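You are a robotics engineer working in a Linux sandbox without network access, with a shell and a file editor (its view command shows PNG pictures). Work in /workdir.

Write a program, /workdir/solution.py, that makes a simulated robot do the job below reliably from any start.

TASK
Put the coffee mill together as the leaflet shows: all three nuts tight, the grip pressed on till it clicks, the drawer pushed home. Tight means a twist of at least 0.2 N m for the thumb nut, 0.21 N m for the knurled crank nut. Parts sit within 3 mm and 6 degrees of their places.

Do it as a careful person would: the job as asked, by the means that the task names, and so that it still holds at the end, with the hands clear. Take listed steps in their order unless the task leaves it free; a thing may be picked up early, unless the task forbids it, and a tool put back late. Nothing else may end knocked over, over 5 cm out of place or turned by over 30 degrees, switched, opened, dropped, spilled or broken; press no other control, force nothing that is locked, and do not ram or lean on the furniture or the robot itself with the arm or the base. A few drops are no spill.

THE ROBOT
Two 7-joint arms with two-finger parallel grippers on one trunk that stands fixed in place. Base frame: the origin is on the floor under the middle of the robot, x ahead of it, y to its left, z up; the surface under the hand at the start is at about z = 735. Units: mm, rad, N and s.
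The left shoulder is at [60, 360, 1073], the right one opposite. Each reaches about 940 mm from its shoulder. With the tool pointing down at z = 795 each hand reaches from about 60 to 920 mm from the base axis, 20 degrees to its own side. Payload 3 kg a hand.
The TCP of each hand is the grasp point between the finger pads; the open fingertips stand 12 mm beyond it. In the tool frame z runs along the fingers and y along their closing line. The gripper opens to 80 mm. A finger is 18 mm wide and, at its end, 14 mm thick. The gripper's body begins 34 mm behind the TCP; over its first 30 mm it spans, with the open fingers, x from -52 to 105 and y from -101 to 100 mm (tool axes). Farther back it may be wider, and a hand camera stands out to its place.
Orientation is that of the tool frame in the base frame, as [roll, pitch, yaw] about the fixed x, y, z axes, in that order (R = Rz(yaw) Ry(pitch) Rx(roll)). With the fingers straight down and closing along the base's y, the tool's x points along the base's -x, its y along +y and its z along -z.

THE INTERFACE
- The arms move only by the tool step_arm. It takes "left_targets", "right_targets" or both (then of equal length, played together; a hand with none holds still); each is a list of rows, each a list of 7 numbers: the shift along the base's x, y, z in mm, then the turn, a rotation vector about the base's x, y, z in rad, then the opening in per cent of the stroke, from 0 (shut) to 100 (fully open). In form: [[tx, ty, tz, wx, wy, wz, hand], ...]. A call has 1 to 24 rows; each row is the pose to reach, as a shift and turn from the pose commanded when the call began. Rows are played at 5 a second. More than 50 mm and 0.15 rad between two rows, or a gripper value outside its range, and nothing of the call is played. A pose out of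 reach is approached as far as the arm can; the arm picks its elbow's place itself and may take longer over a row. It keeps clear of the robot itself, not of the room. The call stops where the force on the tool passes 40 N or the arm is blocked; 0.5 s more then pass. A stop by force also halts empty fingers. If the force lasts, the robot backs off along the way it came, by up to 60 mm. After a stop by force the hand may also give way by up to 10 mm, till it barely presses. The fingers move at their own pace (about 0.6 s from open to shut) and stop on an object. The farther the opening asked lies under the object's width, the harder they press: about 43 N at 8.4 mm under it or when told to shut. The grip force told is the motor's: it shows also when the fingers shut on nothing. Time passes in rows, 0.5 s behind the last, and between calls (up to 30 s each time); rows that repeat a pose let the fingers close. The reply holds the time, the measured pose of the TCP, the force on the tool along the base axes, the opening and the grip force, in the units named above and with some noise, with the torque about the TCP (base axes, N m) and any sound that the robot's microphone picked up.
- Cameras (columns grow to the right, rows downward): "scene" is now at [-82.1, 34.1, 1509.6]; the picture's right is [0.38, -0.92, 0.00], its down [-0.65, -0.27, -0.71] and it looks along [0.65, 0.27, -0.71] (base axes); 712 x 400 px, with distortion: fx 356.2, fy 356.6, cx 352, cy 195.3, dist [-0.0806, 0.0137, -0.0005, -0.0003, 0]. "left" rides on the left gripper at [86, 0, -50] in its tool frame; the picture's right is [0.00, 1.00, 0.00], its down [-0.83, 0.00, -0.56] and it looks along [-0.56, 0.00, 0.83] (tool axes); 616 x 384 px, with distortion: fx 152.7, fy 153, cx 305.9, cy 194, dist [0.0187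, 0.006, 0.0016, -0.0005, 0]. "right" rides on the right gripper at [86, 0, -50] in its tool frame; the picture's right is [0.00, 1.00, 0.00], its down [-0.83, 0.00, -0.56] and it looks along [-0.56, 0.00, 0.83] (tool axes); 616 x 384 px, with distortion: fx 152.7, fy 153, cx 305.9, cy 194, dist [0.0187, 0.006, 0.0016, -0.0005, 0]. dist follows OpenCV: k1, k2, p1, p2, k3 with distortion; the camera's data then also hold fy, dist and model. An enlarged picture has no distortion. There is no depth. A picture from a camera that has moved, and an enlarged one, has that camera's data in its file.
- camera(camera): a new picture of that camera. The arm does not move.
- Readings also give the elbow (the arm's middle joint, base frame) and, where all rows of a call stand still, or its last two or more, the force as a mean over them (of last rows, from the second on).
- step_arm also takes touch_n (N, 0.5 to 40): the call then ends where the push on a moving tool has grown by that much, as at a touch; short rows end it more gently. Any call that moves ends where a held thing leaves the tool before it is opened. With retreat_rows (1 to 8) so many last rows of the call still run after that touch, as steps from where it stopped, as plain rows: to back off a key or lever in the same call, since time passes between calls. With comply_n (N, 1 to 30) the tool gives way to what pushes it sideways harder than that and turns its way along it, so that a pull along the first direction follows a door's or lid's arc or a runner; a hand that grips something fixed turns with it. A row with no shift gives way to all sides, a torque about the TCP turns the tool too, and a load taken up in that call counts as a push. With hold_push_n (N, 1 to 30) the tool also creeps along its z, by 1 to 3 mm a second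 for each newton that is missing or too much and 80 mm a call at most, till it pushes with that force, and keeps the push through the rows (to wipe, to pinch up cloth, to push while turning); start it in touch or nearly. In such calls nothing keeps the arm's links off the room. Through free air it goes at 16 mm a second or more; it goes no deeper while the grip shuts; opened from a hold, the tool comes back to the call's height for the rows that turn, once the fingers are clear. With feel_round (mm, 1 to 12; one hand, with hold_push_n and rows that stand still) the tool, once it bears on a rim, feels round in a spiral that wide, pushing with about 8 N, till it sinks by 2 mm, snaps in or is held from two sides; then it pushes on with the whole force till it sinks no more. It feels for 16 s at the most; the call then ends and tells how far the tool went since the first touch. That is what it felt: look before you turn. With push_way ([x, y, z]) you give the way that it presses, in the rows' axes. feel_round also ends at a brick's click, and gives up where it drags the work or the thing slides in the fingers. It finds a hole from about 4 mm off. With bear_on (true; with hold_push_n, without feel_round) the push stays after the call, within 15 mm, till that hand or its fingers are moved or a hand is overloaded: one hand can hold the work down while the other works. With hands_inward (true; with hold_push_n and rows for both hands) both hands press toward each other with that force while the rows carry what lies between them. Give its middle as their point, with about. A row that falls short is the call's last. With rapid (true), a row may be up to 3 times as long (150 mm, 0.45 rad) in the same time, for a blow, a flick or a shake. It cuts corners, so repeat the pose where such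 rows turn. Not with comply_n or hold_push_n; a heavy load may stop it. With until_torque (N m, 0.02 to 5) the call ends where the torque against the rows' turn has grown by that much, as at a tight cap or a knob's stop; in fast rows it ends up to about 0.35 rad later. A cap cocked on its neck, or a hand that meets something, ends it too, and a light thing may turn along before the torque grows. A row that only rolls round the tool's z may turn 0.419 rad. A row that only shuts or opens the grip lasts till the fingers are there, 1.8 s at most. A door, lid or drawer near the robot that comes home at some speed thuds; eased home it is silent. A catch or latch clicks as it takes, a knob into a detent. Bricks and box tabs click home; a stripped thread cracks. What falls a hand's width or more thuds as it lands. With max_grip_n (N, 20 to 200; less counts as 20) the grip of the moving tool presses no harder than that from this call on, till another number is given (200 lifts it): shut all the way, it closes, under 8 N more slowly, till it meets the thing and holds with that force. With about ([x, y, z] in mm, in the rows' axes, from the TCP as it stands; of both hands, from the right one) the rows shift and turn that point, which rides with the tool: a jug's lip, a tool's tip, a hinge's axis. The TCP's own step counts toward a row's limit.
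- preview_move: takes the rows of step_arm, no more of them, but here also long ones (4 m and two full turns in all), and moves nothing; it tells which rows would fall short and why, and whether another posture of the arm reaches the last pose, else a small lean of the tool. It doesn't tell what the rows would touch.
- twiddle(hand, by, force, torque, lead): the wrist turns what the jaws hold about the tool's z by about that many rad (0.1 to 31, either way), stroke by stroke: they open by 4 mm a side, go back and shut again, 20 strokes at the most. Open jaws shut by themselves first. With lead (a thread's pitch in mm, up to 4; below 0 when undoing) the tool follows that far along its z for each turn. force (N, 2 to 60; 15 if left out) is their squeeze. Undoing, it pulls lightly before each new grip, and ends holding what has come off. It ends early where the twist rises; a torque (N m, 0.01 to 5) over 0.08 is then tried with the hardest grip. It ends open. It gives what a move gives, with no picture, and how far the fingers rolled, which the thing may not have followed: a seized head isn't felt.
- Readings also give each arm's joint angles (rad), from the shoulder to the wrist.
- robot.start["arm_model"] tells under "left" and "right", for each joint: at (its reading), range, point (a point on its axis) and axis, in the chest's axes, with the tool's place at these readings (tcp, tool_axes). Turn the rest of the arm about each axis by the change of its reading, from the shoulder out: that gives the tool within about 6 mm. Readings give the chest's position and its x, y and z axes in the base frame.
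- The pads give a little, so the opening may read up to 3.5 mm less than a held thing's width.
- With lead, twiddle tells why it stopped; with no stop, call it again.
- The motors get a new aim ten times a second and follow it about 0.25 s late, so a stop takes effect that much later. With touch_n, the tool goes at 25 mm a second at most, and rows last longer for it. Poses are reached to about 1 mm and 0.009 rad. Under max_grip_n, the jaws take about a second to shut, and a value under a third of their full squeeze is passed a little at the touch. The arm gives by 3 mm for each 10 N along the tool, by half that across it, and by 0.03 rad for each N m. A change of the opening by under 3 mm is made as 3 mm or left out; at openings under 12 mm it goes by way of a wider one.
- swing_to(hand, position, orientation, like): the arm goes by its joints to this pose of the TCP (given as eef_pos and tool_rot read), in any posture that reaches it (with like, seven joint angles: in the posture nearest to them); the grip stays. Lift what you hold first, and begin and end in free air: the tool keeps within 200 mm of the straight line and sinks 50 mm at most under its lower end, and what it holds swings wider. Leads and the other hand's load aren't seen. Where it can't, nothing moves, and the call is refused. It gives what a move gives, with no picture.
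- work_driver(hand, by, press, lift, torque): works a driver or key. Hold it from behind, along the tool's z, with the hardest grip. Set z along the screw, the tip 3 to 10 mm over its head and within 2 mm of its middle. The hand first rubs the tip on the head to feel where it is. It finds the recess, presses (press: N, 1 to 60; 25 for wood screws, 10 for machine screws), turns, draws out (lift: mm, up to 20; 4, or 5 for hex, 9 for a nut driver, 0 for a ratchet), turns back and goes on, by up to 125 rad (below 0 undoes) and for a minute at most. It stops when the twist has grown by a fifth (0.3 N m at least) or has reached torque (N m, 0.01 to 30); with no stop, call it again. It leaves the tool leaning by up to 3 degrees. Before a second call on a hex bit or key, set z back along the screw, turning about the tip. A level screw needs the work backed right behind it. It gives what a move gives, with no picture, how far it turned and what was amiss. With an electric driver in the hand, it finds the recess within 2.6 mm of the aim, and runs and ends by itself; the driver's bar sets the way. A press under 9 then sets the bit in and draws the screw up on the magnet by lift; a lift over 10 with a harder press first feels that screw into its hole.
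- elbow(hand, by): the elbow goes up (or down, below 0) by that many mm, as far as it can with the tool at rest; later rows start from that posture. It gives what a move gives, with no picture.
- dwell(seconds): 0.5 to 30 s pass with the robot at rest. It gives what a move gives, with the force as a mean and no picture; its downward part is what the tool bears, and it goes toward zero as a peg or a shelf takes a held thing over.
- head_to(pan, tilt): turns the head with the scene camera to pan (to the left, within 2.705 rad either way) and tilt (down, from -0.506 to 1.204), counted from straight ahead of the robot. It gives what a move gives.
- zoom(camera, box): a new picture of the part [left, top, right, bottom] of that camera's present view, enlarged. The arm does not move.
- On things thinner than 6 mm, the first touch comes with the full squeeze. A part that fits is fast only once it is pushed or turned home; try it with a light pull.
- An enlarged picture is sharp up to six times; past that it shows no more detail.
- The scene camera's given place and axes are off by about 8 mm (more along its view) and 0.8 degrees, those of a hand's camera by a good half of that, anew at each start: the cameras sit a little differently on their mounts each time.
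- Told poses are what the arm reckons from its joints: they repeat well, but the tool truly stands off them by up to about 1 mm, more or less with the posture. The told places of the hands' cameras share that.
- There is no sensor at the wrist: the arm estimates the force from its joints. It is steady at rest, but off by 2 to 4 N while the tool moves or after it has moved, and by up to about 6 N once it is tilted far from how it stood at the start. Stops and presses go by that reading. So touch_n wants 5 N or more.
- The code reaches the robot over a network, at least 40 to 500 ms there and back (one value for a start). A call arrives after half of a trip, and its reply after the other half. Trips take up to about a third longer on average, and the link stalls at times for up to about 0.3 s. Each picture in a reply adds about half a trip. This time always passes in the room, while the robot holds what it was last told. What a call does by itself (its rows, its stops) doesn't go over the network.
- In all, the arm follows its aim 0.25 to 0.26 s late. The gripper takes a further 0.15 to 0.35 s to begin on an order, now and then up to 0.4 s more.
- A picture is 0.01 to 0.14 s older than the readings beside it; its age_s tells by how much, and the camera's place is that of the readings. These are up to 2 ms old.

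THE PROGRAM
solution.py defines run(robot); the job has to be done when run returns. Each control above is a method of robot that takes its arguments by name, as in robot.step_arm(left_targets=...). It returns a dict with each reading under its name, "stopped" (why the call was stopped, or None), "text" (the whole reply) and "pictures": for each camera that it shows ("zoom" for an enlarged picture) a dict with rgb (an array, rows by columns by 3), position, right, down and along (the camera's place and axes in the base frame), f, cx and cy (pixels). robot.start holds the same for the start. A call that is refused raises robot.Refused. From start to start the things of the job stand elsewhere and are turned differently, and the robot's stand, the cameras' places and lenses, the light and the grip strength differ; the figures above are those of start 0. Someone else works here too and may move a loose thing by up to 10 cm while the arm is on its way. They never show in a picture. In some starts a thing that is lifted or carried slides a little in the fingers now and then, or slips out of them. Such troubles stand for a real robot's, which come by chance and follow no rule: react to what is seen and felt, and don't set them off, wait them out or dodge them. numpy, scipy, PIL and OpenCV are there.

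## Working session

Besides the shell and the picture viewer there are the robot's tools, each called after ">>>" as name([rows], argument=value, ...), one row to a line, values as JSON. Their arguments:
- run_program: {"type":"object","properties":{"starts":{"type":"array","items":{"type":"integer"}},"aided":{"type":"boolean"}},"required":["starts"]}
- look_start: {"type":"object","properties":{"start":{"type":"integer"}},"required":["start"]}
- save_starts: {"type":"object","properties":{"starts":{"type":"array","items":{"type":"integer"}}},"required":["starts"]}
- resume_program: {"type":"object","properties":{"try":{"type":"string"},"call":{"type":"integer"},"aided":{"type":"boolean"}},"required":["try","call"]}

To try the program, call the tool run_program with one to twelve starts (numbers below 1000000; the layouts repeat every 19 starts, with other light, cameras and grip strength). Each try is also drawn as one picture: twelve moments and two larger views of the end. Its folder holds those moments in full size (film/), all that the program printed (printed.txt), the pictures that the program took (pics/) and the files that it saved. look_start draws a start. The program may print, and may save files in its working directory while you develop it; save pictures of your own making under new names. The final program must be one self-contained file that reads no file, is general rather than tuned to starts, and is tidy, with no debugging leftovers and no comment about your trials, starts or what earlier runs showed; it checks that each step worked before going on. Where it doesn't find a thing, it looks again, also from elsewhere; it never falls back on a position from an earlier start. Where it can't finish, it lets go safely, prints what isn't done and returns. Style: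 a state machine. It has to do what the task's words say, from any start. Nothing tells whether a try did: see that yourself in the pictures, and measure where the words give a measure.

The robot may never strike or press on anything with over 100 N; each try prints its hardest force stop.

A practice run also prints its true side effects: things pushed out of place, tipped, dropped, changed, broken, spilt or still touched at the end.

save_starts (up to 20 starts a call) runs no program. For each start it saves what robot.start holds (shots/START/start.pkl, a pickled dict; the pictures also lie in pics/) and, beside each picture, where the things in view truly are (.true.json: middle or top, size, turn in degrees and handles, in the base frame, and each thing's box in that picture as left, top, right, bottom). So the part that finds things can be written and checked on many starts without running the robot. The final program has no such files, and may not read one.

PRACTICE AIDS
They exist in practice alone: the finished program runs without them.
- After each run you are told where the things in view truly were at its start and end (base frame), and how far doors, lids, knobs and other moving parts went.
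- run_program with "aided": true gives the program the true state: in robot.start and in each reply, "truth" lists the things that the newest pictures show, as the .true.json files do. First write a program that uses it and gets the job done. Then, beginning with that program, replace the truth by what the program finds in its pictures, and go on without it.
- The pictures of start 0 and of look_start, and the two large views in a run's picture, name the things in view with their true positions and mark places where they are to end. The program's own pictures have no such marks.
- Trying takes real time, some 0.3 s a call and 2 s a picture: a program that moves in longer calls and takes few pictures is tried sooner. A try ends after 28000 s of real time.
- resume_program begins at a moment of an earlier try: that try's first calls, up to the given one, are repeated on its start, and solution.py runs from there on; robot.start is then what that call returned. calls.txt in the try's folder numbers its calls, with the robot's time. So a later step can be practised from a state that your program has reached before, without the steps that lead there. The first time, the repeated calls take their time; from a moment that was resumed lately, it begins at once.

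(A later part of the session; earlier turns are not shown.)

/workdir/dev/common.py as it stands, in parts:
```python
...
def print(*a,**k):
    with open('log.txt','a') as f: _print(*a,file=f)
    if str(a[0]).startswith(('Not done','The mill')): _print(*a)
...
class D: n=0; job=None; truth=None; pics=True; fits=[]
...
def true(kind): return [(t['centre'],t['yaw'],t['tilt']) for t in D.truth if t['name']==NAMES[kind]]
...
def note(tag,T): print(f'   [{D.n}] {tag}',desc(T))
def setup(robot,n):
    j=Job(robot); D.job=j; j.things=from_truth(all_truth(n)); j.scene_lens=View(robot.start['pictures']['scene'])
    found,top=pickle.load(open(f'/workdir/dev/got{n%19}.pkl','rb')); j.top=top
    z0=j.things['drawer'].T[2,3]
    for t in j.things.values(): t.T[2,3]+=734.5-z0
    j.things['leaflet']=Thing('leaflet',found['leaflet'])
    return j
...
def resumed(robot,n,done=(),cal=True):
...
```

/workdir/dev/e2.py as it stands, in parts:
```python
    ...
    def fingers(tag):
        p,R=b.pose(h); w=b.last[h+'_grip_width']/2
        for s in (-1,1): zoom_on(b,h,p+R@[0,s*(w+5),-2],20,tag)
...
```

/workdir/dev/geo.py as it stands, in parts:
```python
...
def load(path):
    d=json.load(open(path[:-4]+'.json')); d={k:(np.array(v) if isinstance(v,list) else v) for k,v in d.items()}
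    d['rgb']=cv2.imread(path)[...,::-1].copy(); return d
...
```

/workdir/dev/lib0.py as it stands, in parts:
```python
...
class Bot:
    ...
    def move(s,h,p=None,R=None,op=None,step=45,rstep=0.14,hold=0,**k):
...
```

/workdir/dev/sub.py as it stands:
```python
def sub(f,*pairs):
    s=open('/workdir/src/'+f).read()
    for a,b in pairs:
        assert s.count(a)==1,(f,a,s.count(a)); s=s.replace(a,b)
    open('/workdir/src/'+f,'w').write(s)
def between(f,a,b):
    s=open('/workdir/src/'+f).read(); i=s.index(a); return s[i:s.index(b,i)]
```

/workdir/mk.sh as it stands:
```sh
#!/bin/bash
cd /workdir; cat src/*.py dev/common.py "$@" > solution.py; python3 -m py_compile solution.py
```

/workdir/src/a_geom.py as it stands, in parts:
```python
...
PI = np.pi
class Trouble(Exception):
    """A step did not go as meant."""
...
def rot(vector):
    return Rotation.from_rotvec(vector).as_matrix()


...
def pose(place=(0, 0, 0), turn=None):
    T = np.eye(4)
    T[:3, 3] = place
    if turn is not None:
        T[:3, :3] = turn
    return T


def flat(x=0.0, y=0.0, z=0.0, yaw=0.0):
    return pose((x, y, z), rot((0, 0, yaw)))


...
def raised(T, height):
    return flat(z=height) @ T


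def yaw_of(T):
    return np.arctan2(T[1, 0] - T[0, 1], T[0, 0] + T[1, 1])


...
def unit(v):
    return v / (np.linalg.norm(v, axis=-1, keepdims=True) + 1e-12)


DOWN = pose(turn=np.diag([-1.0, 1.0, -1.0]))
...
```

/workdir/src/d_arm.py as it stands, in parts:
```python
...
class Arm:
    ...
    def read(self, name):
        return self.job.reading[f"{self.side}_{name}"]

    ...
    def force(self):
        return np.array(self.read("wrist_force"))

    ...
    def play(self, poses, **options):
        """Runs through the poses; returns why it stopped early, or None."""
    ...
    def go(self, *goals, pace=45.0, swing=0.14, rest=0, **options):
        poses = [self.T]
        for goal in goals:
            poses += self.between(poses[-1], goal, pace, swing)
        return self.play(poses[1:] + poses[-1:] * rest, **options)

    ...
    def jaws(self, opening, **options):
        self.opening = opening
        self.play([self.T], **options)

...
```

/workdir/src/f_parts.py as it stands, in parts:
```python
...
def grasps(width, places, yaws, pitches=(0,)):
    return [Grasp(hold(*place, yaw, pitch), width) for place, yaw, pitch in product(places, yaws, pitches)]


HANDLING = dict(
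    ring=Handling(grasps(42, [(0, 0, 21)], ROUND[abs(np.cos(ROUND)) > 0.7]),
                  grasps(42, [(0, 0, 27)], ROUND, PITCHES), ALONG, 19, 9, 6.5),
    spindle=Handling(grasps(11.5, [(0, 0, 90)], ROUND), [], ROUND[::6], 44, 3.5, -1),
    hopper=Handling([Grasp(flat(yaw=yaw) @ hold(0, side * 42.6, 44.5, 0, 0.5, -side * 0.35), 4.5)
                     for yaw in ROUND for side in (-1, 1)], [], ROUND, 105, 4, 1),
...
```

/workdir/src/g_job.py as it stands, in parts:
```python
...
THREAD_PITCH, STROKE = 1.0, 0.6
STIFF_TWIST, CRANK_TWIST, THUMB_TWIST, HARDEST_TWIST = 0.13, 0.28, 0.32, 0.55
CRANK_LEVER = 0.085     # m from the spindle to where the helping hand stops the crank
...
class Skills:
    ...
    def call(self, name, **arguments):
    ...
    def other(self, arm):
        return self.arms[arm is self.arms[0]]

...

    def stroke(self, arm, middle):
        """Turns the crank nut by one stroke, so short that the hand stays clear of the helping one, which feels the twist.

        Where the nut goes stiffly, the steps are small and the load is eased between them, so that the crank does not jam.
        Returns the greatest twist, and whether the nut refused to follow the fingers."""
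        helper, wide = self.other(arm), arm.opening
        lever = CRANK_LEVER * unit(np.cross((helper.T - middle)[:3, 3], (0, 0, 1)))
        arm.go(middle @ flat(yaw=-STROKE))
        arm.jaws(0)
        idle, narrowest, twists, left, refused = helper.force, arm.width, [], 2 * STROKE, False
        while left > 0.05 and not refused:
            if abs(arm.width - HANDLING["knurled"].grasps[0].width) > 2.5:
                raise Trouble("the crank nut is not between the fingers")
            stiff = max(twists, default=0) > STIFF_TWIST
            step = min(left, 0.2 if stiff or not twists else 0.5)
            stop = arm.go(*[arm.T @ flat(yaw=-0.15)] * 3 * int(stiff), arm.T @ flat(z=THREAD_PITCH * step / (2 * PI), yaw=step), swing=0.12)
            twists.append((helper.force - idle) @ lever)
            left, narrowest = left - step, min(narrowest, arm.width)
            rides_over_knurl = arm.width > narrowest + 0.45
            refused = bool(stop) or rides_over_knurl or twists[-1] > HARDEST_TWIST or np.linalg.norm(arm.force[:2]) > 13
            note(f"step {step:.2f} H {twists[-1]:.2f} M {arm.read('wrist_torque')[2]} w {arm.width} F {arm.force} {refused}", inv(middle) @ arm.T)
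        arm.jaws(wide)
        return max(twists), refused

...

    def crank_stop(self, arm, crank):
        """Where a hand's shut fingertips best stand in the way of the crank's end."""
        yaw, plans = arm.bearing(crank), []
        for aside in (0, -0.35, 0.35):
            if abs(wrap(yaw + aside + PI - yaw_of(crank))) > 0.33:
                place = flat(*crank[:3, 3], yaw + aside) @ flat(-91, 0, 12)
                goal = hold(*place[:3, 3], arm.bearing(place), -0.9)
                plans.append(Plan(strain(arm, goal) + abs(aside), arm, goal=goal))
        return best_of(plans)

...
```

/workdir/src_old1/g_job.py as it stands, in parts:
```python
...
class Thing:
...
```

```bash
cd /workdir; cat > dev/e_cycle.py <<'E'
def run(robot):
    n=46
    st=pickle.load(open(f'/workdir/shots/{n}/start.pkl','rb')); robot.start.update(st)
    j=setup(robot,n); j.call('dwell',seconds=.5)
    for a in j.arms: a.opening=a.width
    arm,helper=sorted(j.arms,key=lambda a:-a.width); HT=helper.T
    middle=arm.T@flat(yaw=-STROKE); middle=flat(*middle[:3,3],yaw_of(middle@DOWN))@DOWN@flat(z=.4); wide=39
    rad=(helper.T-middle)[:2,3]; tan=np.array([rad[1],-rad[0]])/np.linalg.norm(rad)
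    def twist(): return helper.force[:2]@tan*.085
    S=dict(total=2079,last=None,c0=None)
    def truth():
        j.call('zoom',camera=arm.side,box=[200.,100.,420.,330.])
        y={k:true(k)[0] for k in('case','spindle','knurled')}; now=y['knurled'][1]-y['spindle'][1]
        if S['last'] is not None: S['total']+=(S['last']-now+180)%360-180
        else: S['c0']=np.array(y['case'][0][:2])
        S['last']=now; S['shift']=np.array(y['case'][0][:2])-S['c0']
        return S['total']
    def mid(): return flat(*S['shift'])@middle
    def plain(a,b):
        arm.go(mid()@flat(yaw=a),swing=.14); arm.jaws(0); arm.go(arm.T@flat(yaw=b-a),swing=.14); arm.jaws(wide)
    def cross(way):
        helper.go(HT@flat(z=-32),pace=16); plain(-.37*way,.37*way); helper.move(HT,pace=12)
    def rolls(step,per):
        k=int(np.ceil(abs(step)/per)); z=arm.T[:3,2]
        rows=[[0,0,-.16*step*i/k,*[float(v) for v in z*step*i/k],0] for i in range(1,k+1)]
        return j.call('step_arm',**{arm.side+'_targets':rows})['stopped']
    truth()
    for strat in('step','fast','rock','step','fast','rock'):
        still=0; print('==',strat)
        for s in range(13):
            arm.go(raised(mid(),8),mid()@flat(yaw=-STROKE),swing=.14); arm.jaws(0); idle=twist(); H=[];W=[arm.width]; before=S['total']
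            for k in range(3 if strat=='fast' else 6):
                if strat=='rock':
                    T=arm.T; arm.play([T@flat(yaw=.05*i)@pose(turn=rot(.025*np.array(v))) for i,v in enumerate([(1,0,0),(0,1,0),(-1,0,0),(0,-1,0)],1)]+[T@flat(z=.03,yaw=.2)])
                elif strat=='fast': arm.go(arm.T@flat(z=.06,yaw=0.4),swing=.14)
                else: arm.go(arm.T@flat(z=.03,yaw=0.2),swing=.12)
                H.append(twist()-idle); W.append(arm.width)
                if W[-1]>min(W)+.45 or W[-1]<27.5: break
            arm.jaws(wide); now=truth()
            print(s,'total',now,'H',np.array(H),'W',np.array(W),S['shift'])
            still=still+1 if now-before<3 else 0
            if still>=4: break
        cross(1)
        while truth()>2160: plain(.6,-.6)
        cross(-1); truth()
    arm.go(middle); arm.go(raised(arm.T,40),pace=12)
E
./mk.sh dev/e_cycle.py
```

```text
(no output)
```

>>> resume_program(try="053_start46", call=717, aided=true)

```text
start 46: the program ran to its end; ended at 2814 s after 791 calls; force stops 0; side effects: none; picture: runs/058_start46/film.png
truly, at the start (base frame, mm): coffee mill case middle [483.0, 439.0, 808.0], turned 2.0 degrees; ring burr middle [442.0, 641.0, 748.0], turned 166.0 degrees; burr spindle middle [554.0, 575.0, 804.0], turned -64.0 degrees; brass mill hopper middle [699.0, 640.0, 757.0], turned -15.0 degrees; bearing bridge middle [461.0, 805.0, 740.0], turned -30.0 degrees; mill crank middle [456.0, 57.0, 748.0], turned 82.0 degrees; wooden mill drawer middle [709.0, 310.0, 754.0], turned 43.0 degrees; thumb nut middle [705.0, 477.0, 742.0], turned -146.0 degrees; thumb nut middle [520.0, 88.0, 742.0], turned -140.0 degrees; knurled crank nut middle [419.0, 186.0, 745.0], turned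 -142.0 degrees; crank grip middle [530.0, -54.0, 752.0], turned 2.0 degrees; spindle block middle [554.0, 575.0, 742.0], turned -64.0 degrees; table up button middle [345.0, -10.0, 692.0], slid to -0.0 (shut 0.0, open 2.0); table down button middle [345.0, -53.0, 692.0], slid to -0.0 (shut 0.0, open 2.0); sit-stand table top middle [696.0, 395.0, 688.0], slid to -0.0 (shut 0.0, open 400.0)
truly, at the end (base frame, mm): coffee mill case middle [474.0, 428.0, 808.0], turned 19.0 degrees; ring burr middle [475.0, 428.0, 814.0], turned -161.0 degrees; burr spindle middle [474.0, 427.0, 852.0], turned 161.0 degrees; brass mill hopper middle [476.0, 427.0, 837.0], turned -56.0 degrees; bearing bridge middle [474.0, 428.0, 866.0], turned 19.0 degrees; mill crank middle [468.0, 387.0, 904.0], turned -98.0 degrees; wooden mill drawer middle [709.0, 310.0, 754.0], turned 43.0 degrees; thumb nut middle [418.0, 408.0, 878.0], turned -139.0 degrees; thumb nut middle [531.0, 448.0, 878.0], turned -129.0 degrees; knurled crank nut middle [474.0, 426.0, 913.0], turned 154.0 degrees; crank grip middle [530.0, -54.0, 752.0], turned 2.0 degrees; spindle block middle [554.0, 575.0, 742.0], turned -64.0 degrees; sit-stand table top middle [696.0, 395.0, 688.0], slid to -0.0 (shut 0.0, open 400.0); table up button middle [345.0, -10.0, 692.0], slid to -0.0 (shut 0.0, open 2.0)
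truly, parts that move: table up button slides from 0 (shut) to 2 (open) mm: -0 at the start, -0 to -0 on the way, -0 at the end; table down button slides from 0 (shut) to 2 (open) mm: -0 at the start, -0 to -0 on the way, -0 at the end; sit-stand table top slides from 0 (shut) to 400 (open) mm: -0 at the start, -0 to -0 on the way, -0 at the end
```

```bash
cd /workdir && cat runs/058_start46/log.txt | cut -c1-200
```

```text
== step
0 total 2147.0 H [0.03 0.04 0.02 0.05 0.04 0.08] W [29. 29. 29. 29. 29. 29. 29.] [0. 0.]
1 total 2210.0 H [0.06 0.09 0.1  0.09 0.15 0.23] W [28.4 28.4 28.4 28.4 28.4 28.1 28.1] [0. 0.]
2 total 2276.0 H [0.21 0.22 0.25 0.31 0.35 0.35] W [28.1 28.1 28.1 28.1 28.1 28.1 28.1] [0. 0.]
3 total 2312.0 H [0.42 0.45 0.24 0.34 0.45 0.55] W [28.7 28.7 29.  29.  28.1 28.1 28.1] [0. 0.]
4 total 2352.0 H [0.2  0.34 0.18 0.33 0.41 0.45] W [28.7 28.7 29.  29.  28.1 28.1 28.1] [0. 0.]
5 total 2370.0 H [0.44 0.48 0.36] W [28.4 28.7 28.7 29. ] [0. 0.]
6 total 2373.0 H [0.04 0.64 0.47] W [29.  28.4 28.1 29. ] [0. 0.]
7 total 2373.0 H [0.2  0.42 0.5 ] W [29.  28.7 28.1 29. ] [0. 0.]
8 total 2373.0 H [0.14 0.37 0.3 ] W [29.  28.7 28.1 29. ] [0. 0.]
9 total 2373.0 H [0.12 0.46 0.35] W [29.  28.7 28.1 29. ] [0. 0.]
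10 total 2373.0 H [0.12 0.42 0.37] W [29.  28.7 28.1 29. ] [0. 0.]
== fast
0 total 2109.0 H [0.04 0.05 0.05] W [28.7 28.7 28.7 28.7] [-1. -2.]
1 total 2144.0 H [ 0.01 -0.05 -0.05] W [28.4 28.1 28.1 28.1] [-1. -2.]
2 total 2145.0 H [ 0.   -0.01 -0.02] W [28.1 28.1 28.1 28.1] [-1. -2.]
3 total 2146.0 H [-0.02  0.04  0.05] W [28.4 28.4 28.4 28.1] [-1. -2.]
4 total 2145.0 H [-0. -0.  0.] W [28.4 28.4 28.4 28.4] [-1. -2.]
5 total 2169.0 H [0.01 0.2  0.35] W [28.7 28.7 28.7 28.7] [-1. -2.]
6 total 2236.0 H [0.17 0.2  0.33] W [29. 29. 29. 29.] [-1. -2.]
7 total 2287.0 H [0.14 0.18 0.15] W [29.  29.  29.  28.1] [-1. -2.]
8 total 2342.0 H [0.3  0.42 0.43] W [28.7 28.7 28.7 29. ] [-1. -2.]
9 total 2355.0 H [0.4  0.17] W [28.7 28.1 27.4] [-1. -2.]
10 total 2362.0 H [0.37 0.62 0.23] W [28.7 29.  28.4 28.1] [-2. -2.]
11 total 2361.0 H [0.25] W [28.1 29.4] [-1. -2.]
12 total 2362.0 H [0.36] W [28.1 29. ] [-1. -2.]
== rock
0 total 2087.0 H [-0.01  0.02 -0.05 -0.08 -0.08 -0.1 ] W [28.1 28.1 28.1 28.1 28.1 28.1 28.1] [ 2. -6.]
1 total 2103.0 H [ 0.02  0.04  0.07  0.01 -0.12 -0.12] W [28.1 28.1 28.1 28.1 28.1 28.1 28.1] [ 2. -6.]
2 total 2109.0 H [0.04 0.05 0.13 0.14 0.15 0.24] W [28.4 28.1 28.1 28.1 28.1 28.1 28.1] [ 2. -6.]
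3 total 2112.0 H [-0.01  0.01  0.06 -0.03  0.04  0.01] W [28.4 28.1 28.1 28.1 28.1 28.1 28.1] [ 2. -6.]
4 total 2113.0 H [-0.    0.01  0.01 -0.01 -0.08 -0.06] W [28.4 28.1 28.1 28.1 28.1 28.1 28.1] [ 2. -6.]
5 total 2167.0 H [-0.01  0.06  0.02  0.18  0.35  0.55] W [28.4 28.1 28.1 28.1 28.1 28.1 28.1] [ 2. -6.]
6 total 2234.0 H [0.13 0.16 0.15 0.19 0.29 0.26] W [28.7 28.7 28.7 28.7 28.7 28.7 29. ] [ 2. -6.]
7 total 2278.0 H [0.19 0.2  0.25 0.23 0.22 0.38] W [29.  29.  29.  29.  29.  28.1 28.1] [ 2. -6.]
8 total 2338.0 H [0.21 0.2  0.19 0.32 0.37 0.36] W [28.4 28.4 28.4 28.7 28.7 28.7 29. ] [ 2. -6.]
9 total 2356.0 H [0.24 0.25 0.37 0.38 0.44] W [29.  29.  28.1 28.1 28.4 29. ] [-2. -3.]
10 total 2357.0 H [0.53 0.32] W [28.4 28.7 29. ] [-2. -3.]
11 total 2356.0 H [0.46 0.27] W [28.1 28.4 29. ] [-2. -3.]
12 total 2356.0 H [0.67 0.57] W [28.1 28.1 29. ] [-2. -4.]
== step
0 total 2111.0 H [ 0.01  0.   -0.   -0.01  0.01 -0.  ] W [29. 29. 29. 29. 29. 29. 29.] [-3. -9.]
1 total 2126.0 H [-0.    0.01  0.01  0.    0.01 -0.01] W [28.4 28.4 28.4 28.4 28.4 28.4 28.4] [-3. -8.]
2 total 2128.0 H [-0.    0.01  0.01  0.01  0.    0.  ] W [28.1 28.1 28.1 28.1 28.1 28.1 28.1] [-3. -8.]
3 total 2131.0 H [-0.01 -0.01 -0.05 -0.03 -0.03 -0.05] W [28.1 28.1 28.1 28.1 28.1 28.1 28.1] [-3. -8.]
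4 total 2133.0 H [0.02 0.01 0.   0.02 0.   0.  ] W [28.4 28.4 28.4 28.4 28.4 28.4 28.4] [-3. -8.]
5 total 2166.0 H [-0.02 -0.01 -0.01  0.26  0.26  0.38] W [28.7 28.7 28.7 28.7 28.7 28.7 28.7] [-3. -8.]
6 total 2234.0 H [0.14 0.17 0.19 0.24 0.21 0.22] W [29. 29. 29. 29. 29. 29. 29.] [-3. -8.]
7 total 2284.0 H [0.23 0.21 0.27 0.31 0.23 0.36] W [29.  29.  29.  29.  29.  28.7 28.1] [-3. -8.]
8 total 2338.0 H [0.2  0.26 0.3  0.3  0.41 0.41] W [29. 29. 29. 29. 29. 29. 29.] [-3. -8.]
9 total 2357.0 H [0.1  0.53 0.58 0.66 0.42] W [28.4 28.1 28.1 28.1 28.4 27.1] [-4. -8.]
10 total 2357.0 H [0.54 0.39] W [28.4 28.4 29.4] [-4. -8.]
11 total 2356.0 H [0.49 0.26] W [28.1 28.4 29.4] [-4. -8.]
12 total 2357.0 H [0.59 0.24] W [28.1 28.4 29. ] [-4. -8.]
== fast
0 total 2171.0 H [0.03 0.23 0.54] W [28.4 28.4 28.1 28.1] [-4. -8.]
1 total 2239.0 H [0.24 0.27 0.32] W [28.7 28.7 28.7 28.7] [-4. -8.]
2 total 2304.0 H [0.32 0.3  0.35] W [29. 29. 29. 29.] [-4. -8.]
3 total 2352.0 H [0.33 0.47 0.57] W [29.  28.1 28.1 28.1] [-4. -8.]
4 total 2357.0 H [0.2  0.73 0.16] W [29.  28.7 28.4 12.9] [-7. -5.]
5 total 2357.0 H [0.3  0.49 0.17] W [29.  29.  28.7 28.1] [-7. -5.]
6 total 2357.0 H [0.35] W [28.4 29.4] [-7. -5.]
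7 total 2357.0 H [0.37] W [28.1 29. ] [-7. -5.]
8 total 2357.0 H [0.47] W [28.1 29. ] [-7. -5.]
== rock
0 total 2063.0 H [-0.01 -0.02 -0.02 -0.08 -0.1  -0.1 ] W [29. 29. 29. 29. 29. 29. 29.] [-7. -6.]
1 total 2065.0 H [0.04 0.07 0.04 0.07 0.07 0.06] W [28.7 28.7 28.4 28.1 28.1 28.1 28.1] [-7. -6.]
2 total 2066.0 H [0.01 0.03 0.03 0.06 0.05 0.04] W [28.1 28.1 28.1 28.1 28.1 28.1 28.1] [-7. -6.]
3 total 2069.0 H [ 0.02  0.01  0.04  0.   -0.03  0.13] W [28.1 28.1 28.1 28.1 28.1 28.1 28.1] [-7. -6.]
4 total 2073.0 H [-0.03 -0.02 -0.02 -0.07  0.05  0.06] W [28.4 28.1 28.1 28.1 28.1 28.1 28.1] [-7. -6.]
5 total 2142.0 H [ 0.02 -0.01 -0.03 -0.01 -0.    0.08] W [28.4 28.4 28.4 28.1 28.1 28.1 28.1] [-7. -6.]
6 total 2174.0 H [0.1  0.24 0.29 0.3  0.11 0.57] W [28.7 28.7 28.7 28.7 29.  28.7 28.1] [-7. -6.]
7 total 2238.0 H [0.05 0.13 0.22 0.26 0.26 0.24] W [28.7 28.7 28.7 28.7 29.  29.  29. ] [-7. -6.]
8 total 2285.0 H [0.21 0.19 0.26 0.17 0.23 0.29] W [29.  29.  29.  29.  28.4 28.1 28.1] [-7. -6.]
9 total 2344.0 H [0.28 0.37 0.32 0.38 0.42 0.38] W [28.4 28.4 28.7 28.7 28.7 28.7 29. ] [-7. -6.]
10 total 2357.0 H [0.02 0.37 0.57 0.55] W [28.1 28.1 28.1 28.4 28.7] [-7. -6.]
11 total 2356.0 H [0.59 0.32] W [28.4 28.7 29. ] [-7. -6.]
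12 total 2356.0 H [0.63] W [28.1 28.7] [-7. -6.]
```

```bash
cd /workdir; python3 - <<'E'
exec(open('dev/sub.py').read())
old=between('g_job.py','    def stroke(self, arm, middle):','    def crank_stop(')
new='''    def stroke(self, arm, middle, rocking):
        """Turns the crank nut by one stroke, so short that the hand stays clear of the helping one, which feels the twist.

        Returns the greatest twist, and whether the nut refused to follow the fingers."""
        helper, wide = self.other(arm), arm.opening
        lever = CRANK_LEVER * unit(np.cross((helper.T - middle)[:3, 3], (0, 0, 1)))
        arm.go(middle @ flat(yaw=-STROKE))
        arm.jaws(0)
        idle, narrowest, twists, left, refused = helper.force, arm.width, [], 2 * STROKE, False
        while left > 0.05 and not refused:
            if abs(arm.width - HANDLING["knurled"].grasps[0].width) > 2.5:
                raise Trouble("the crank nut is not between the fingers")
            step = min(left, 0.5 if twists and max(twists) < STIFF_TWIST else 0.2)
            goal = arm.T @ flat(z=THREAD_PITCH * step / (2 * PI), yaw=step)
            leans = [arm.T @ flat(yaw=step * k / 5) @ pose(turn=rot(0.025 * rot((0, 0, k * PI / 2))[0])) for k in range(1, 5)]
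            stop = arm.go(*leans * rocking, goal, swing=0.12)
            twists.append((helper.force - idle) @ lever)
            left, narrowest = left - step, min(narrowest, arm.width)
            slipping = not KNURL_FLATS - 0.5 < arm.width < narrowest + 0.45
            refused = bool(stop) or slipping or np.linalg.norm(arm.force[:2]) > 14
            note(f"step {step:.2f} H {twists[-1]:.2f} M {arm.read('wrist_torque')[2]} w {arm.width} F {arm.force} {refused}", inv(middle) @ arm.T)
        arm.jaws(wide)
        return max(twists), refused

    def ratchet(self, refusals, arm):
        """Turns the crank nut up to its next stiff stroke; it is tight once it has refused many hard strokes in a row."""
        middle = arm.T
        for _ in range(12):
            twist, refused = self.stroke(arm, middle, rocking=any(refusals) and len(refusals) % 2)
            refusals.append(refused and twist > CRANK_TWIST)
            if refused or twist > STIFF_TWIST:
                break
        arm.go(middle)
        return sum(refusals[-REFUSALS:]) == REFUSALS

'''
sub('g_job.py',(old,new),('''STIFF_TWIST, CRANK_TWIST, THUMB_TWIST, HARDEST_TWIST = 0.13, 0.28, 0.32, 0.55''','''STIFF_TWIST, CRANK_TWIST, THUMB_TWIST = 0.13, 0.28, 0.32
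KNURL_FLATS, REFUSALS = 28.0, 6'''))
E
cat > dev/e_cycle2.py <<'E'
D.pics=False
def run(robot):
    j=resumed(robot,46,('ring','spindle','hopper','bridge','thumb1','thumb2','crank'),cal=False)
    arm,helper=sorted(j.arms,key=lambda a:-a.width); HT=helper.T
    j.things['helper']=Thing('helper',helper.T)
    middle=arm.T@flat(yaw=-STROKE); middle=flat(*middle[:3,3],yaw_of(middle@DOWN))@DOWN@flat(z=.4); wide=41
    S=dict(total=2079,last=None,c0=None)
    def truth():
        j.call('zoom',camera=arm.side,box=[200.,100.,420.,330.])
        y={k:true(k)[0] for k in('case','spindle','knurled')}; now=y['knurled'][1]-y['spindle'][1]
        if S['last'] is not None: S['total']+=(S['last']-now+180)%360-180
        else: S['c0']=np.array(y['case'][0][:2])
        S['last']=now; S['shift']=np.array(y['case'][0][:2])-S['c0']
        return S['total']
    def mid(): return flat(*S['shift'])@flat(0,-1.5)@middle
    def plain(a,b):
        arm.go(mid()@flat(yaw=a),swing=.14); arm.jaws(0); arm.go(arm.T@flat(yaw=b-a),swing=.14); arm.jaws(wide)
    def cross(way):
        helper.go(flat(*S['shift'])@HT@flat(z=-32),pace=16); plain(-.37*way,.37*way); helper.move(flat(*S['shift'])@HT,pace=12)
    L=[]
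    def mynote(tag,T):
        if tag.startswith('step'): p=tag.split(); L.append(f'{p[3]}/{p[7]}'); S['g']=arm.read('grip_force')
    globals()['note']=mynote
    truth()
    for rocking in(0,1,0,1,0,1):
        arm.jaws(wide,max_grip_n=22)
        still=0; print('== rocking',rocking)
        for s in range(16):
            before=S['total']; arm.go(raised(mid(),10),mid(),swing=.14); L.clear()
            try: tw,ref=j.stroke(arm,mid(),rocking if s<10 else 1-rocking)
            except Trouble as e: print(e); arm.jaws(wide); tw=ref=0
            now=truth(); print(s,'total',now,ref,' '.join(L),S['shift'],S['g'])
            still=still+1 if now-before<2 else 0
            if still>=1 and now>=2355: break
        arm.jaws(wide,max_grip_n=200)
        cross(1)
        for _ in range(6):
            if truth()>2255: plain(.6,-.6)
        cross(-1); truth()
    arm.go(middle); arm.go(raised(arm.T,40),pace=12)
E
./mk.sh dev/e_cycle2.py
```

```text
(no output)
```

>>> resume_program(try="053_start46", call=717, aided=true)

```text
start 46: the program ran to its end; ended at 2761 s after 813 calls; force stops 0; side effects: none; picture: runs/059_start46/film.png
truly, at the start (base frame, mm): coffee mill case middle [483.0, 439.0, 808.0], turned 2.0 degrees; ring burr middle [442.0, 641.0, 748.0], turned 166.0 degrees; burr spindle middle [554.0, 575.0, 804.0], turned -64.0 degrees; brass mill hopper middle [699.0, 640.0, 757.0], turned -15.0 degrees; bearing bridge middle [461.0, 805.0, 740.0], turned -30.0 degrees; mill crank middle [456.0, 57.0, 748.0], turned 82.0 degrees; wooden mill drawer middle [709.0, 310.0, 754.0], turned 43.0 degrees; thumb nut middle [705.0, 477.0, 742.0], turned -146.0 degrees; thumb nut middle [520.0, 88.0, 742.0], turned -140.0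 degrees; knurled crank nut middle [419.0, 186.0, 745.0], turned -142.0 degrees; crank grip middle [530.0, -54.0, 752.0], turned 2.0 degrees; spindle block middle [554.0, 575.0, 742.0], turned -64.0 degrees; table up button middle [345.0, -10.0, 692.0], slid to -0.0 (shut 0.0, open 2.0); table down button middle [345.0, -53.0, 692.0], slid to -0.0 (shut 0.0, open 2.0); sit-stand table top middle [696.0, 395.0, 688.0], slid to -0.0 (shut 0.0, open 400.0)
truly, at the end (base frame, mm): coffee mill case middle [477.0, 420.0, 808.0], turned 14.0 degrees; ring burr middle [477.0, 420.0, 814.0], turned -166.0 degrees; burr spindle middle [477.0, 420.0, 852.0], turned 165.0 degrees; brass mill hopper middle [477.0, 419.0, 837.0], turned -62.0 degrees; bearing bridge middle [477.0, 420.0, 866.0], turned 14.0 degrees; mill crank middle [474.0, 380.0, 904.0], turned -94.0 degrees; wooden mill drawer middle [709.0, 310.0, 754.0], turned 43.0 degrees; thumb nut middle [419.0, 406.0, 878.0], turned -144.0 degrees; thumb nut middle [536.0, 435.0, 878.0], turned -134.0 degrees; knurled crank nut middle [477.0, 419.0, 913.0], turned 129.0 degrees; crank grip middle [530.0, -54.0, 752.0], turned 2.0 degrees; spindle block middle [554.0, 575.0, 742.0], turned -64.0 degrees; sit-stand table top middle [696.0, 395.0, 688.0], slid to -0.0 (shut 0.0, open 400.0); table up button middle [345.0, -10.0, 692.0], slid to -0.0 (shut 0.0, open 2.0)
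truly, parts that move: table up button slides from 0 (shut) to 2 (open) mm: -0 at the start, -0 to -0 on the way, -0 at the end; table down button slides from 0 (shut) to 2 (open) mm: -0 at the start, -0 to -0 on the way, -0 at the end; sit-stand table top slides from 0 (shut) to 400 (open) mm: -0 at the start, -0 to -0 on the way, -0 at the end
```

```bash
cd /workdir && cat runs/059_start46/log.txt | cut -c1-200
```

```text
== rocking 0
0 total 2146.0 False -0.03/29.0 -0.02/29.0 0.02/29.0 [0. 0.] 19.4
1 total 2209.0 False 0.06/28.4 0.11/28.4 0.18/28.4 [0. 0.] 18.8
2 total 2272.0 False 0.16/28.4 0.19/28.4 0.26/28.4 0.29/28.4 0.34/28.4 0.39/28.7 [0. 0.] 20.1
3 total 2291.0 True 0.20/29.4 0.11/28.4 0.39/28.4 0.41/28.4 0.35/29.0 [0. 0.] 19.4
4 total 2293.0 True 0.20/28.4 0.24/29.0 [0. 0.] 21.1
5 total 2293.0 True 0.17/28.4 0.32/29.0 [0. 0.] 20.7
6 total 2326.0 True 0.14/28.4 0.24/28.4 0.22/28.4 0.29/28.4 0.22/29.4 [0. 0.] 20.2
7 total 2351.0 True 0.30/28.4 0.40/28.4 0.41/28.4 0.40/29.0 [0. 0.] 21.3
8 total 2354.0 True 0.36/29.0 0.15/29.4 [0. 0.] 21.6
9 total 2368.0 True 0.38/28.4 0.35/28.7 0.31/29.4 [0. 0.] 22.8
10 total 2372.0 True 0.06/28.4 0.30/29.4 [0. 0.] 20.2
11 total 2373.0 True 0.14/28.7 0.37/28.4 0.24/29.4 [0. 0.] 19.4
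== rocking 1
0 total 2244.0 False -0.03/28.4 0.11/28.1 0.22/28.1 [-1. -1.] 19.6
1 total 2280.0 True 0.20/28.7 0.16/28.7 0.16/28.7 0.25/29.0 [-1. -1.] 21.1
2 total 2304.0 True 0.31/28.7 0.34/28.7 0.26/29.0 [-1. -1.] 21.7
3 total 2314.0 True 0.28/29.4 0.20/28.4 0.39/28.7 0.34/29.4 [-1. -1.] 20.0
4 total 2325.0 True 0.28/29.0 0.27/29.0 0.17/28.4 0.40/28.4 0.32/29.0 [-1. -1.] 21.1
5 total 2330.0 True 0.37/28.1 0.32/29.0 [-1. -1.] 20.6
6 total 2335.0 True 0.15/28.4 0.29/28.7 0.18/29.4 [-1. -1.] 20.1
7 total 2338.0 True 0.06/28.7 0.18/29.4 [-1. -1.] 20.0
8 total 2343.0 True 0.19/29.0 0.32/28.4 0.41/29.0 [ 0. -1.] 18.7
9 total 2350.0 True 0.19/29.4 0.17/28.7 0.36/28.4 0.28/29.0 [ 0. -1.] 19.8
10 total 2352.0 True 0.28/29.0 0.17/29.4 [ 0. -1.] 21.1
11 total 2354.0 True 0.37/29.0 [ 0. -1.] 21.7
12 total 2356.0 True 0.44/28.7 [ 0. -1.] 20.8
13 total 2361.0 True 0.53/28.4 0.33/29.0 [ 0. -1.] 22.6
14 total 2367.0 True 0.38/28.4 0.40/28.7 0.32/29.4 [ 0. -2.] 21.3
15 total 2368.0 True 0.07/28.4 0.22/29.0 [ 0. -2.] 19.6
== rocking 0
0 total 2245.0 False 0.01/28.7 0.11/28.4 0.25/28.4 [-2. -6.] 18.7
1 total 2310.0 False 0.31/28.4 0.31/28.4 0.34/28.4 0.39/28.4 0.37/28.4 0.39/28.4 [-2. -6.] 19.3
2 total 2327.0 True 0.22/29.4 0.12/29.0 0.44/28.4 0.54/28.4 0.32/29.0 [-2. -6.] 21.1
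3 total 2360.0 True 0.31/28.4 0.43/28.4 0.27/28.4 0.51/28.7 0.37/29.4 [-2. -6.] 21.6
4 total 2368.0 True 0.52/28.4 0.42/28.7 0.35/29.4 [-2. -6.] 23.0
5 total 2369.0 True 0.09/28.4 0.16/29.0 [-2. -6.] 19.9
== rocking 1
0 total 2244.0 False 0.11/28.4 0.06/28.4 0.12/28.4 [ -4. -11.] 18.8
1 total 2281.0 False 0.21/28.7 0.21/28.7 0.23/29.0 0.25/29.0 0.17/29.0 0.19/28.4 [ -4. -11.] 18.9
2 total 2302.0 True 0.30/28.4 0.34/28.7 0.35/29.0 [ -4. -11.] 22.5
3 total 2312.0 False 0.10/29.0 0.28/29.4 0.09/29.0 0.30/28.4 0.27/28.4 [ -4. -11.] 16.9
4 total 2324.0 True 0.35/29.0 0.22/29.0 0.25/28.4 0.36/28.7 0.32/29.4 [ -4. -11.] 20.6
5 total 2331.0 True 0.44/28.1 0.51/29.0 [ -4. -11.] 21.4
6 total 2335.0 True 0.20/28.4 0.41/28.7 0.33/29.4 [ -4. -11.] 20.9
7 total 2340.0 True 0.14/28.7 0.37/28.4 0.30/29.0 [ -4. -11.] 19.4
8 total 2344.0 True 0.17/29.0 0.31/28.4 0.43/29.0 [ -4. -11.] 18.6
9 total 2350.0 True 0.35/29.4 0.18/28.4 0.49/28.4 0.41/29.0 [ -4. -11.] 19.7
10 total 2353.0 True 0.29/29.0 0.18/29.4 [ -4. -11.] 21.2
11 total 2355.0 True 0.25/29.0 [ -4. -11.] 21.6
12 total 2368.0 True 0.38/28.4 0.41/28.7 [ -4. -11.] 20.9
13 total 2370.0 True 0.13/28.4 0.35/28.7 0.24/29.4 [ -4. -11.] 21.0
14 total 2372.0 True 0.08/28.7 0.16/29.4 [ -4. -11.] 19.9
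15 total 2374.0 True 0.23/29.0 0.43/28.4 0.37/29.4 [ -4. -11.] 19.6
== rocking 0
0 total 2244.0 False 0.08/28.4 0.14/28.4 0.19/28.4 0.21/28.4 0.15/28.4 [ -5. -15.] 18.5
1 total 2310.0 False 0.28/28.4 0.30/28.4 0.30/28.4 0.27/28.4 0.33/28.4 0.39/28.4 [ -5. -15.] 19.9
2 total 2328.0 True 0.26/29.4 0.13/29.0 0.36/28.4 0.42/28.4 0.38/29.0 [ -5. -15.] 20.3
3 total 2334.0 True 0.20/28.4 0.39/28.7 0.31/29.4 [ -5. -15.] 21.4
4 total 2337.0 True 0.15/28.7 0.31/28.4 0.21/29.4 [ -5. -15.] 19.9
5 total 2343.0 False 0.11/29.0 0.22/29.4 0.11/28.7 0.38/28.4 0.23/28.7 [ -5. -15.] 18.0
6 total 2348.0 True 0.27/29.4 0.08/28.7 0.25/28.7 0.21/29.4 [ -5. -15.] 20.2
7 total 2353.0 True 0.35/29.4 0.23/29.0 0.31/28.4 0.37/29.0 [ -5. -15.] 20.3
8 total 2357.0 True 0.40/28.7 0.37/29.4 [ -5. -15.] 22.6
9 total 2367.0 True 0.47/28.4 0.42/29.0 [ -5. -15.] 21.1
10 total 2367.0 True 0.17/28.4 0.41/28.7 0.31/29.4 [ -5. -15.] 20.8
== rocking 1
0 total 2243.0 False 0.03/28.1 0.15/28.1 0.20/28.1 0.19/28.1 0.12/28.1 [ -6. -17.] 19.7
1 total 2281.0 False 0.17/28.7 0.20/29.0 0.16/29.0 0.25/29.0 0.21/29.0 0.13/28.4 [ -6. -17.] 18.5
2 total 2305.0 True 0.33/28.4 0.32/28.7 0.31/29.0 [ -6. -17.] 21.8
3 total 2314.0 True 0.18/29.0 0.10/28.4 0.31/28.7 0.24/29.4 [ -6. -17.] 19.9
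4 total 2326.0 True 0.40/29.0 0.34/29.0 0.27/28.4 0.48/28.4 0.35/29.0 [ -6. -17.] 21.4
5 total 2332.0 True 0.27/28.4 0.24/29.0 [ -6. -17.] 20.1
6 total 2337.0 True 0.15/28.4 0.51/28.7 0.39/29.4 [ -6. -17.] 20.0
7 total 2345.0 False 0.09/29.0 0.15/29.4 0.11/28.7 0.23/28.4 0.22/28.7 [ -6. -17.] 18.3
8 total 2351.0 True 0.32/29.4 0.21/28.7 0.37/28.4 0.38/29.0 [ -6. -17.] 19.4
9 total 2355.0 True 0.32/29.0 0.20/29.4 [ -6. -17.] 21.8
10 total 2367.0 True 0.45/28.4 0.39/28.7 [ -6. -17.] 21.5
11 total 2368.0 True 0.11/28.4 0.16/29.0 [ -6. -17.] 19.7
```

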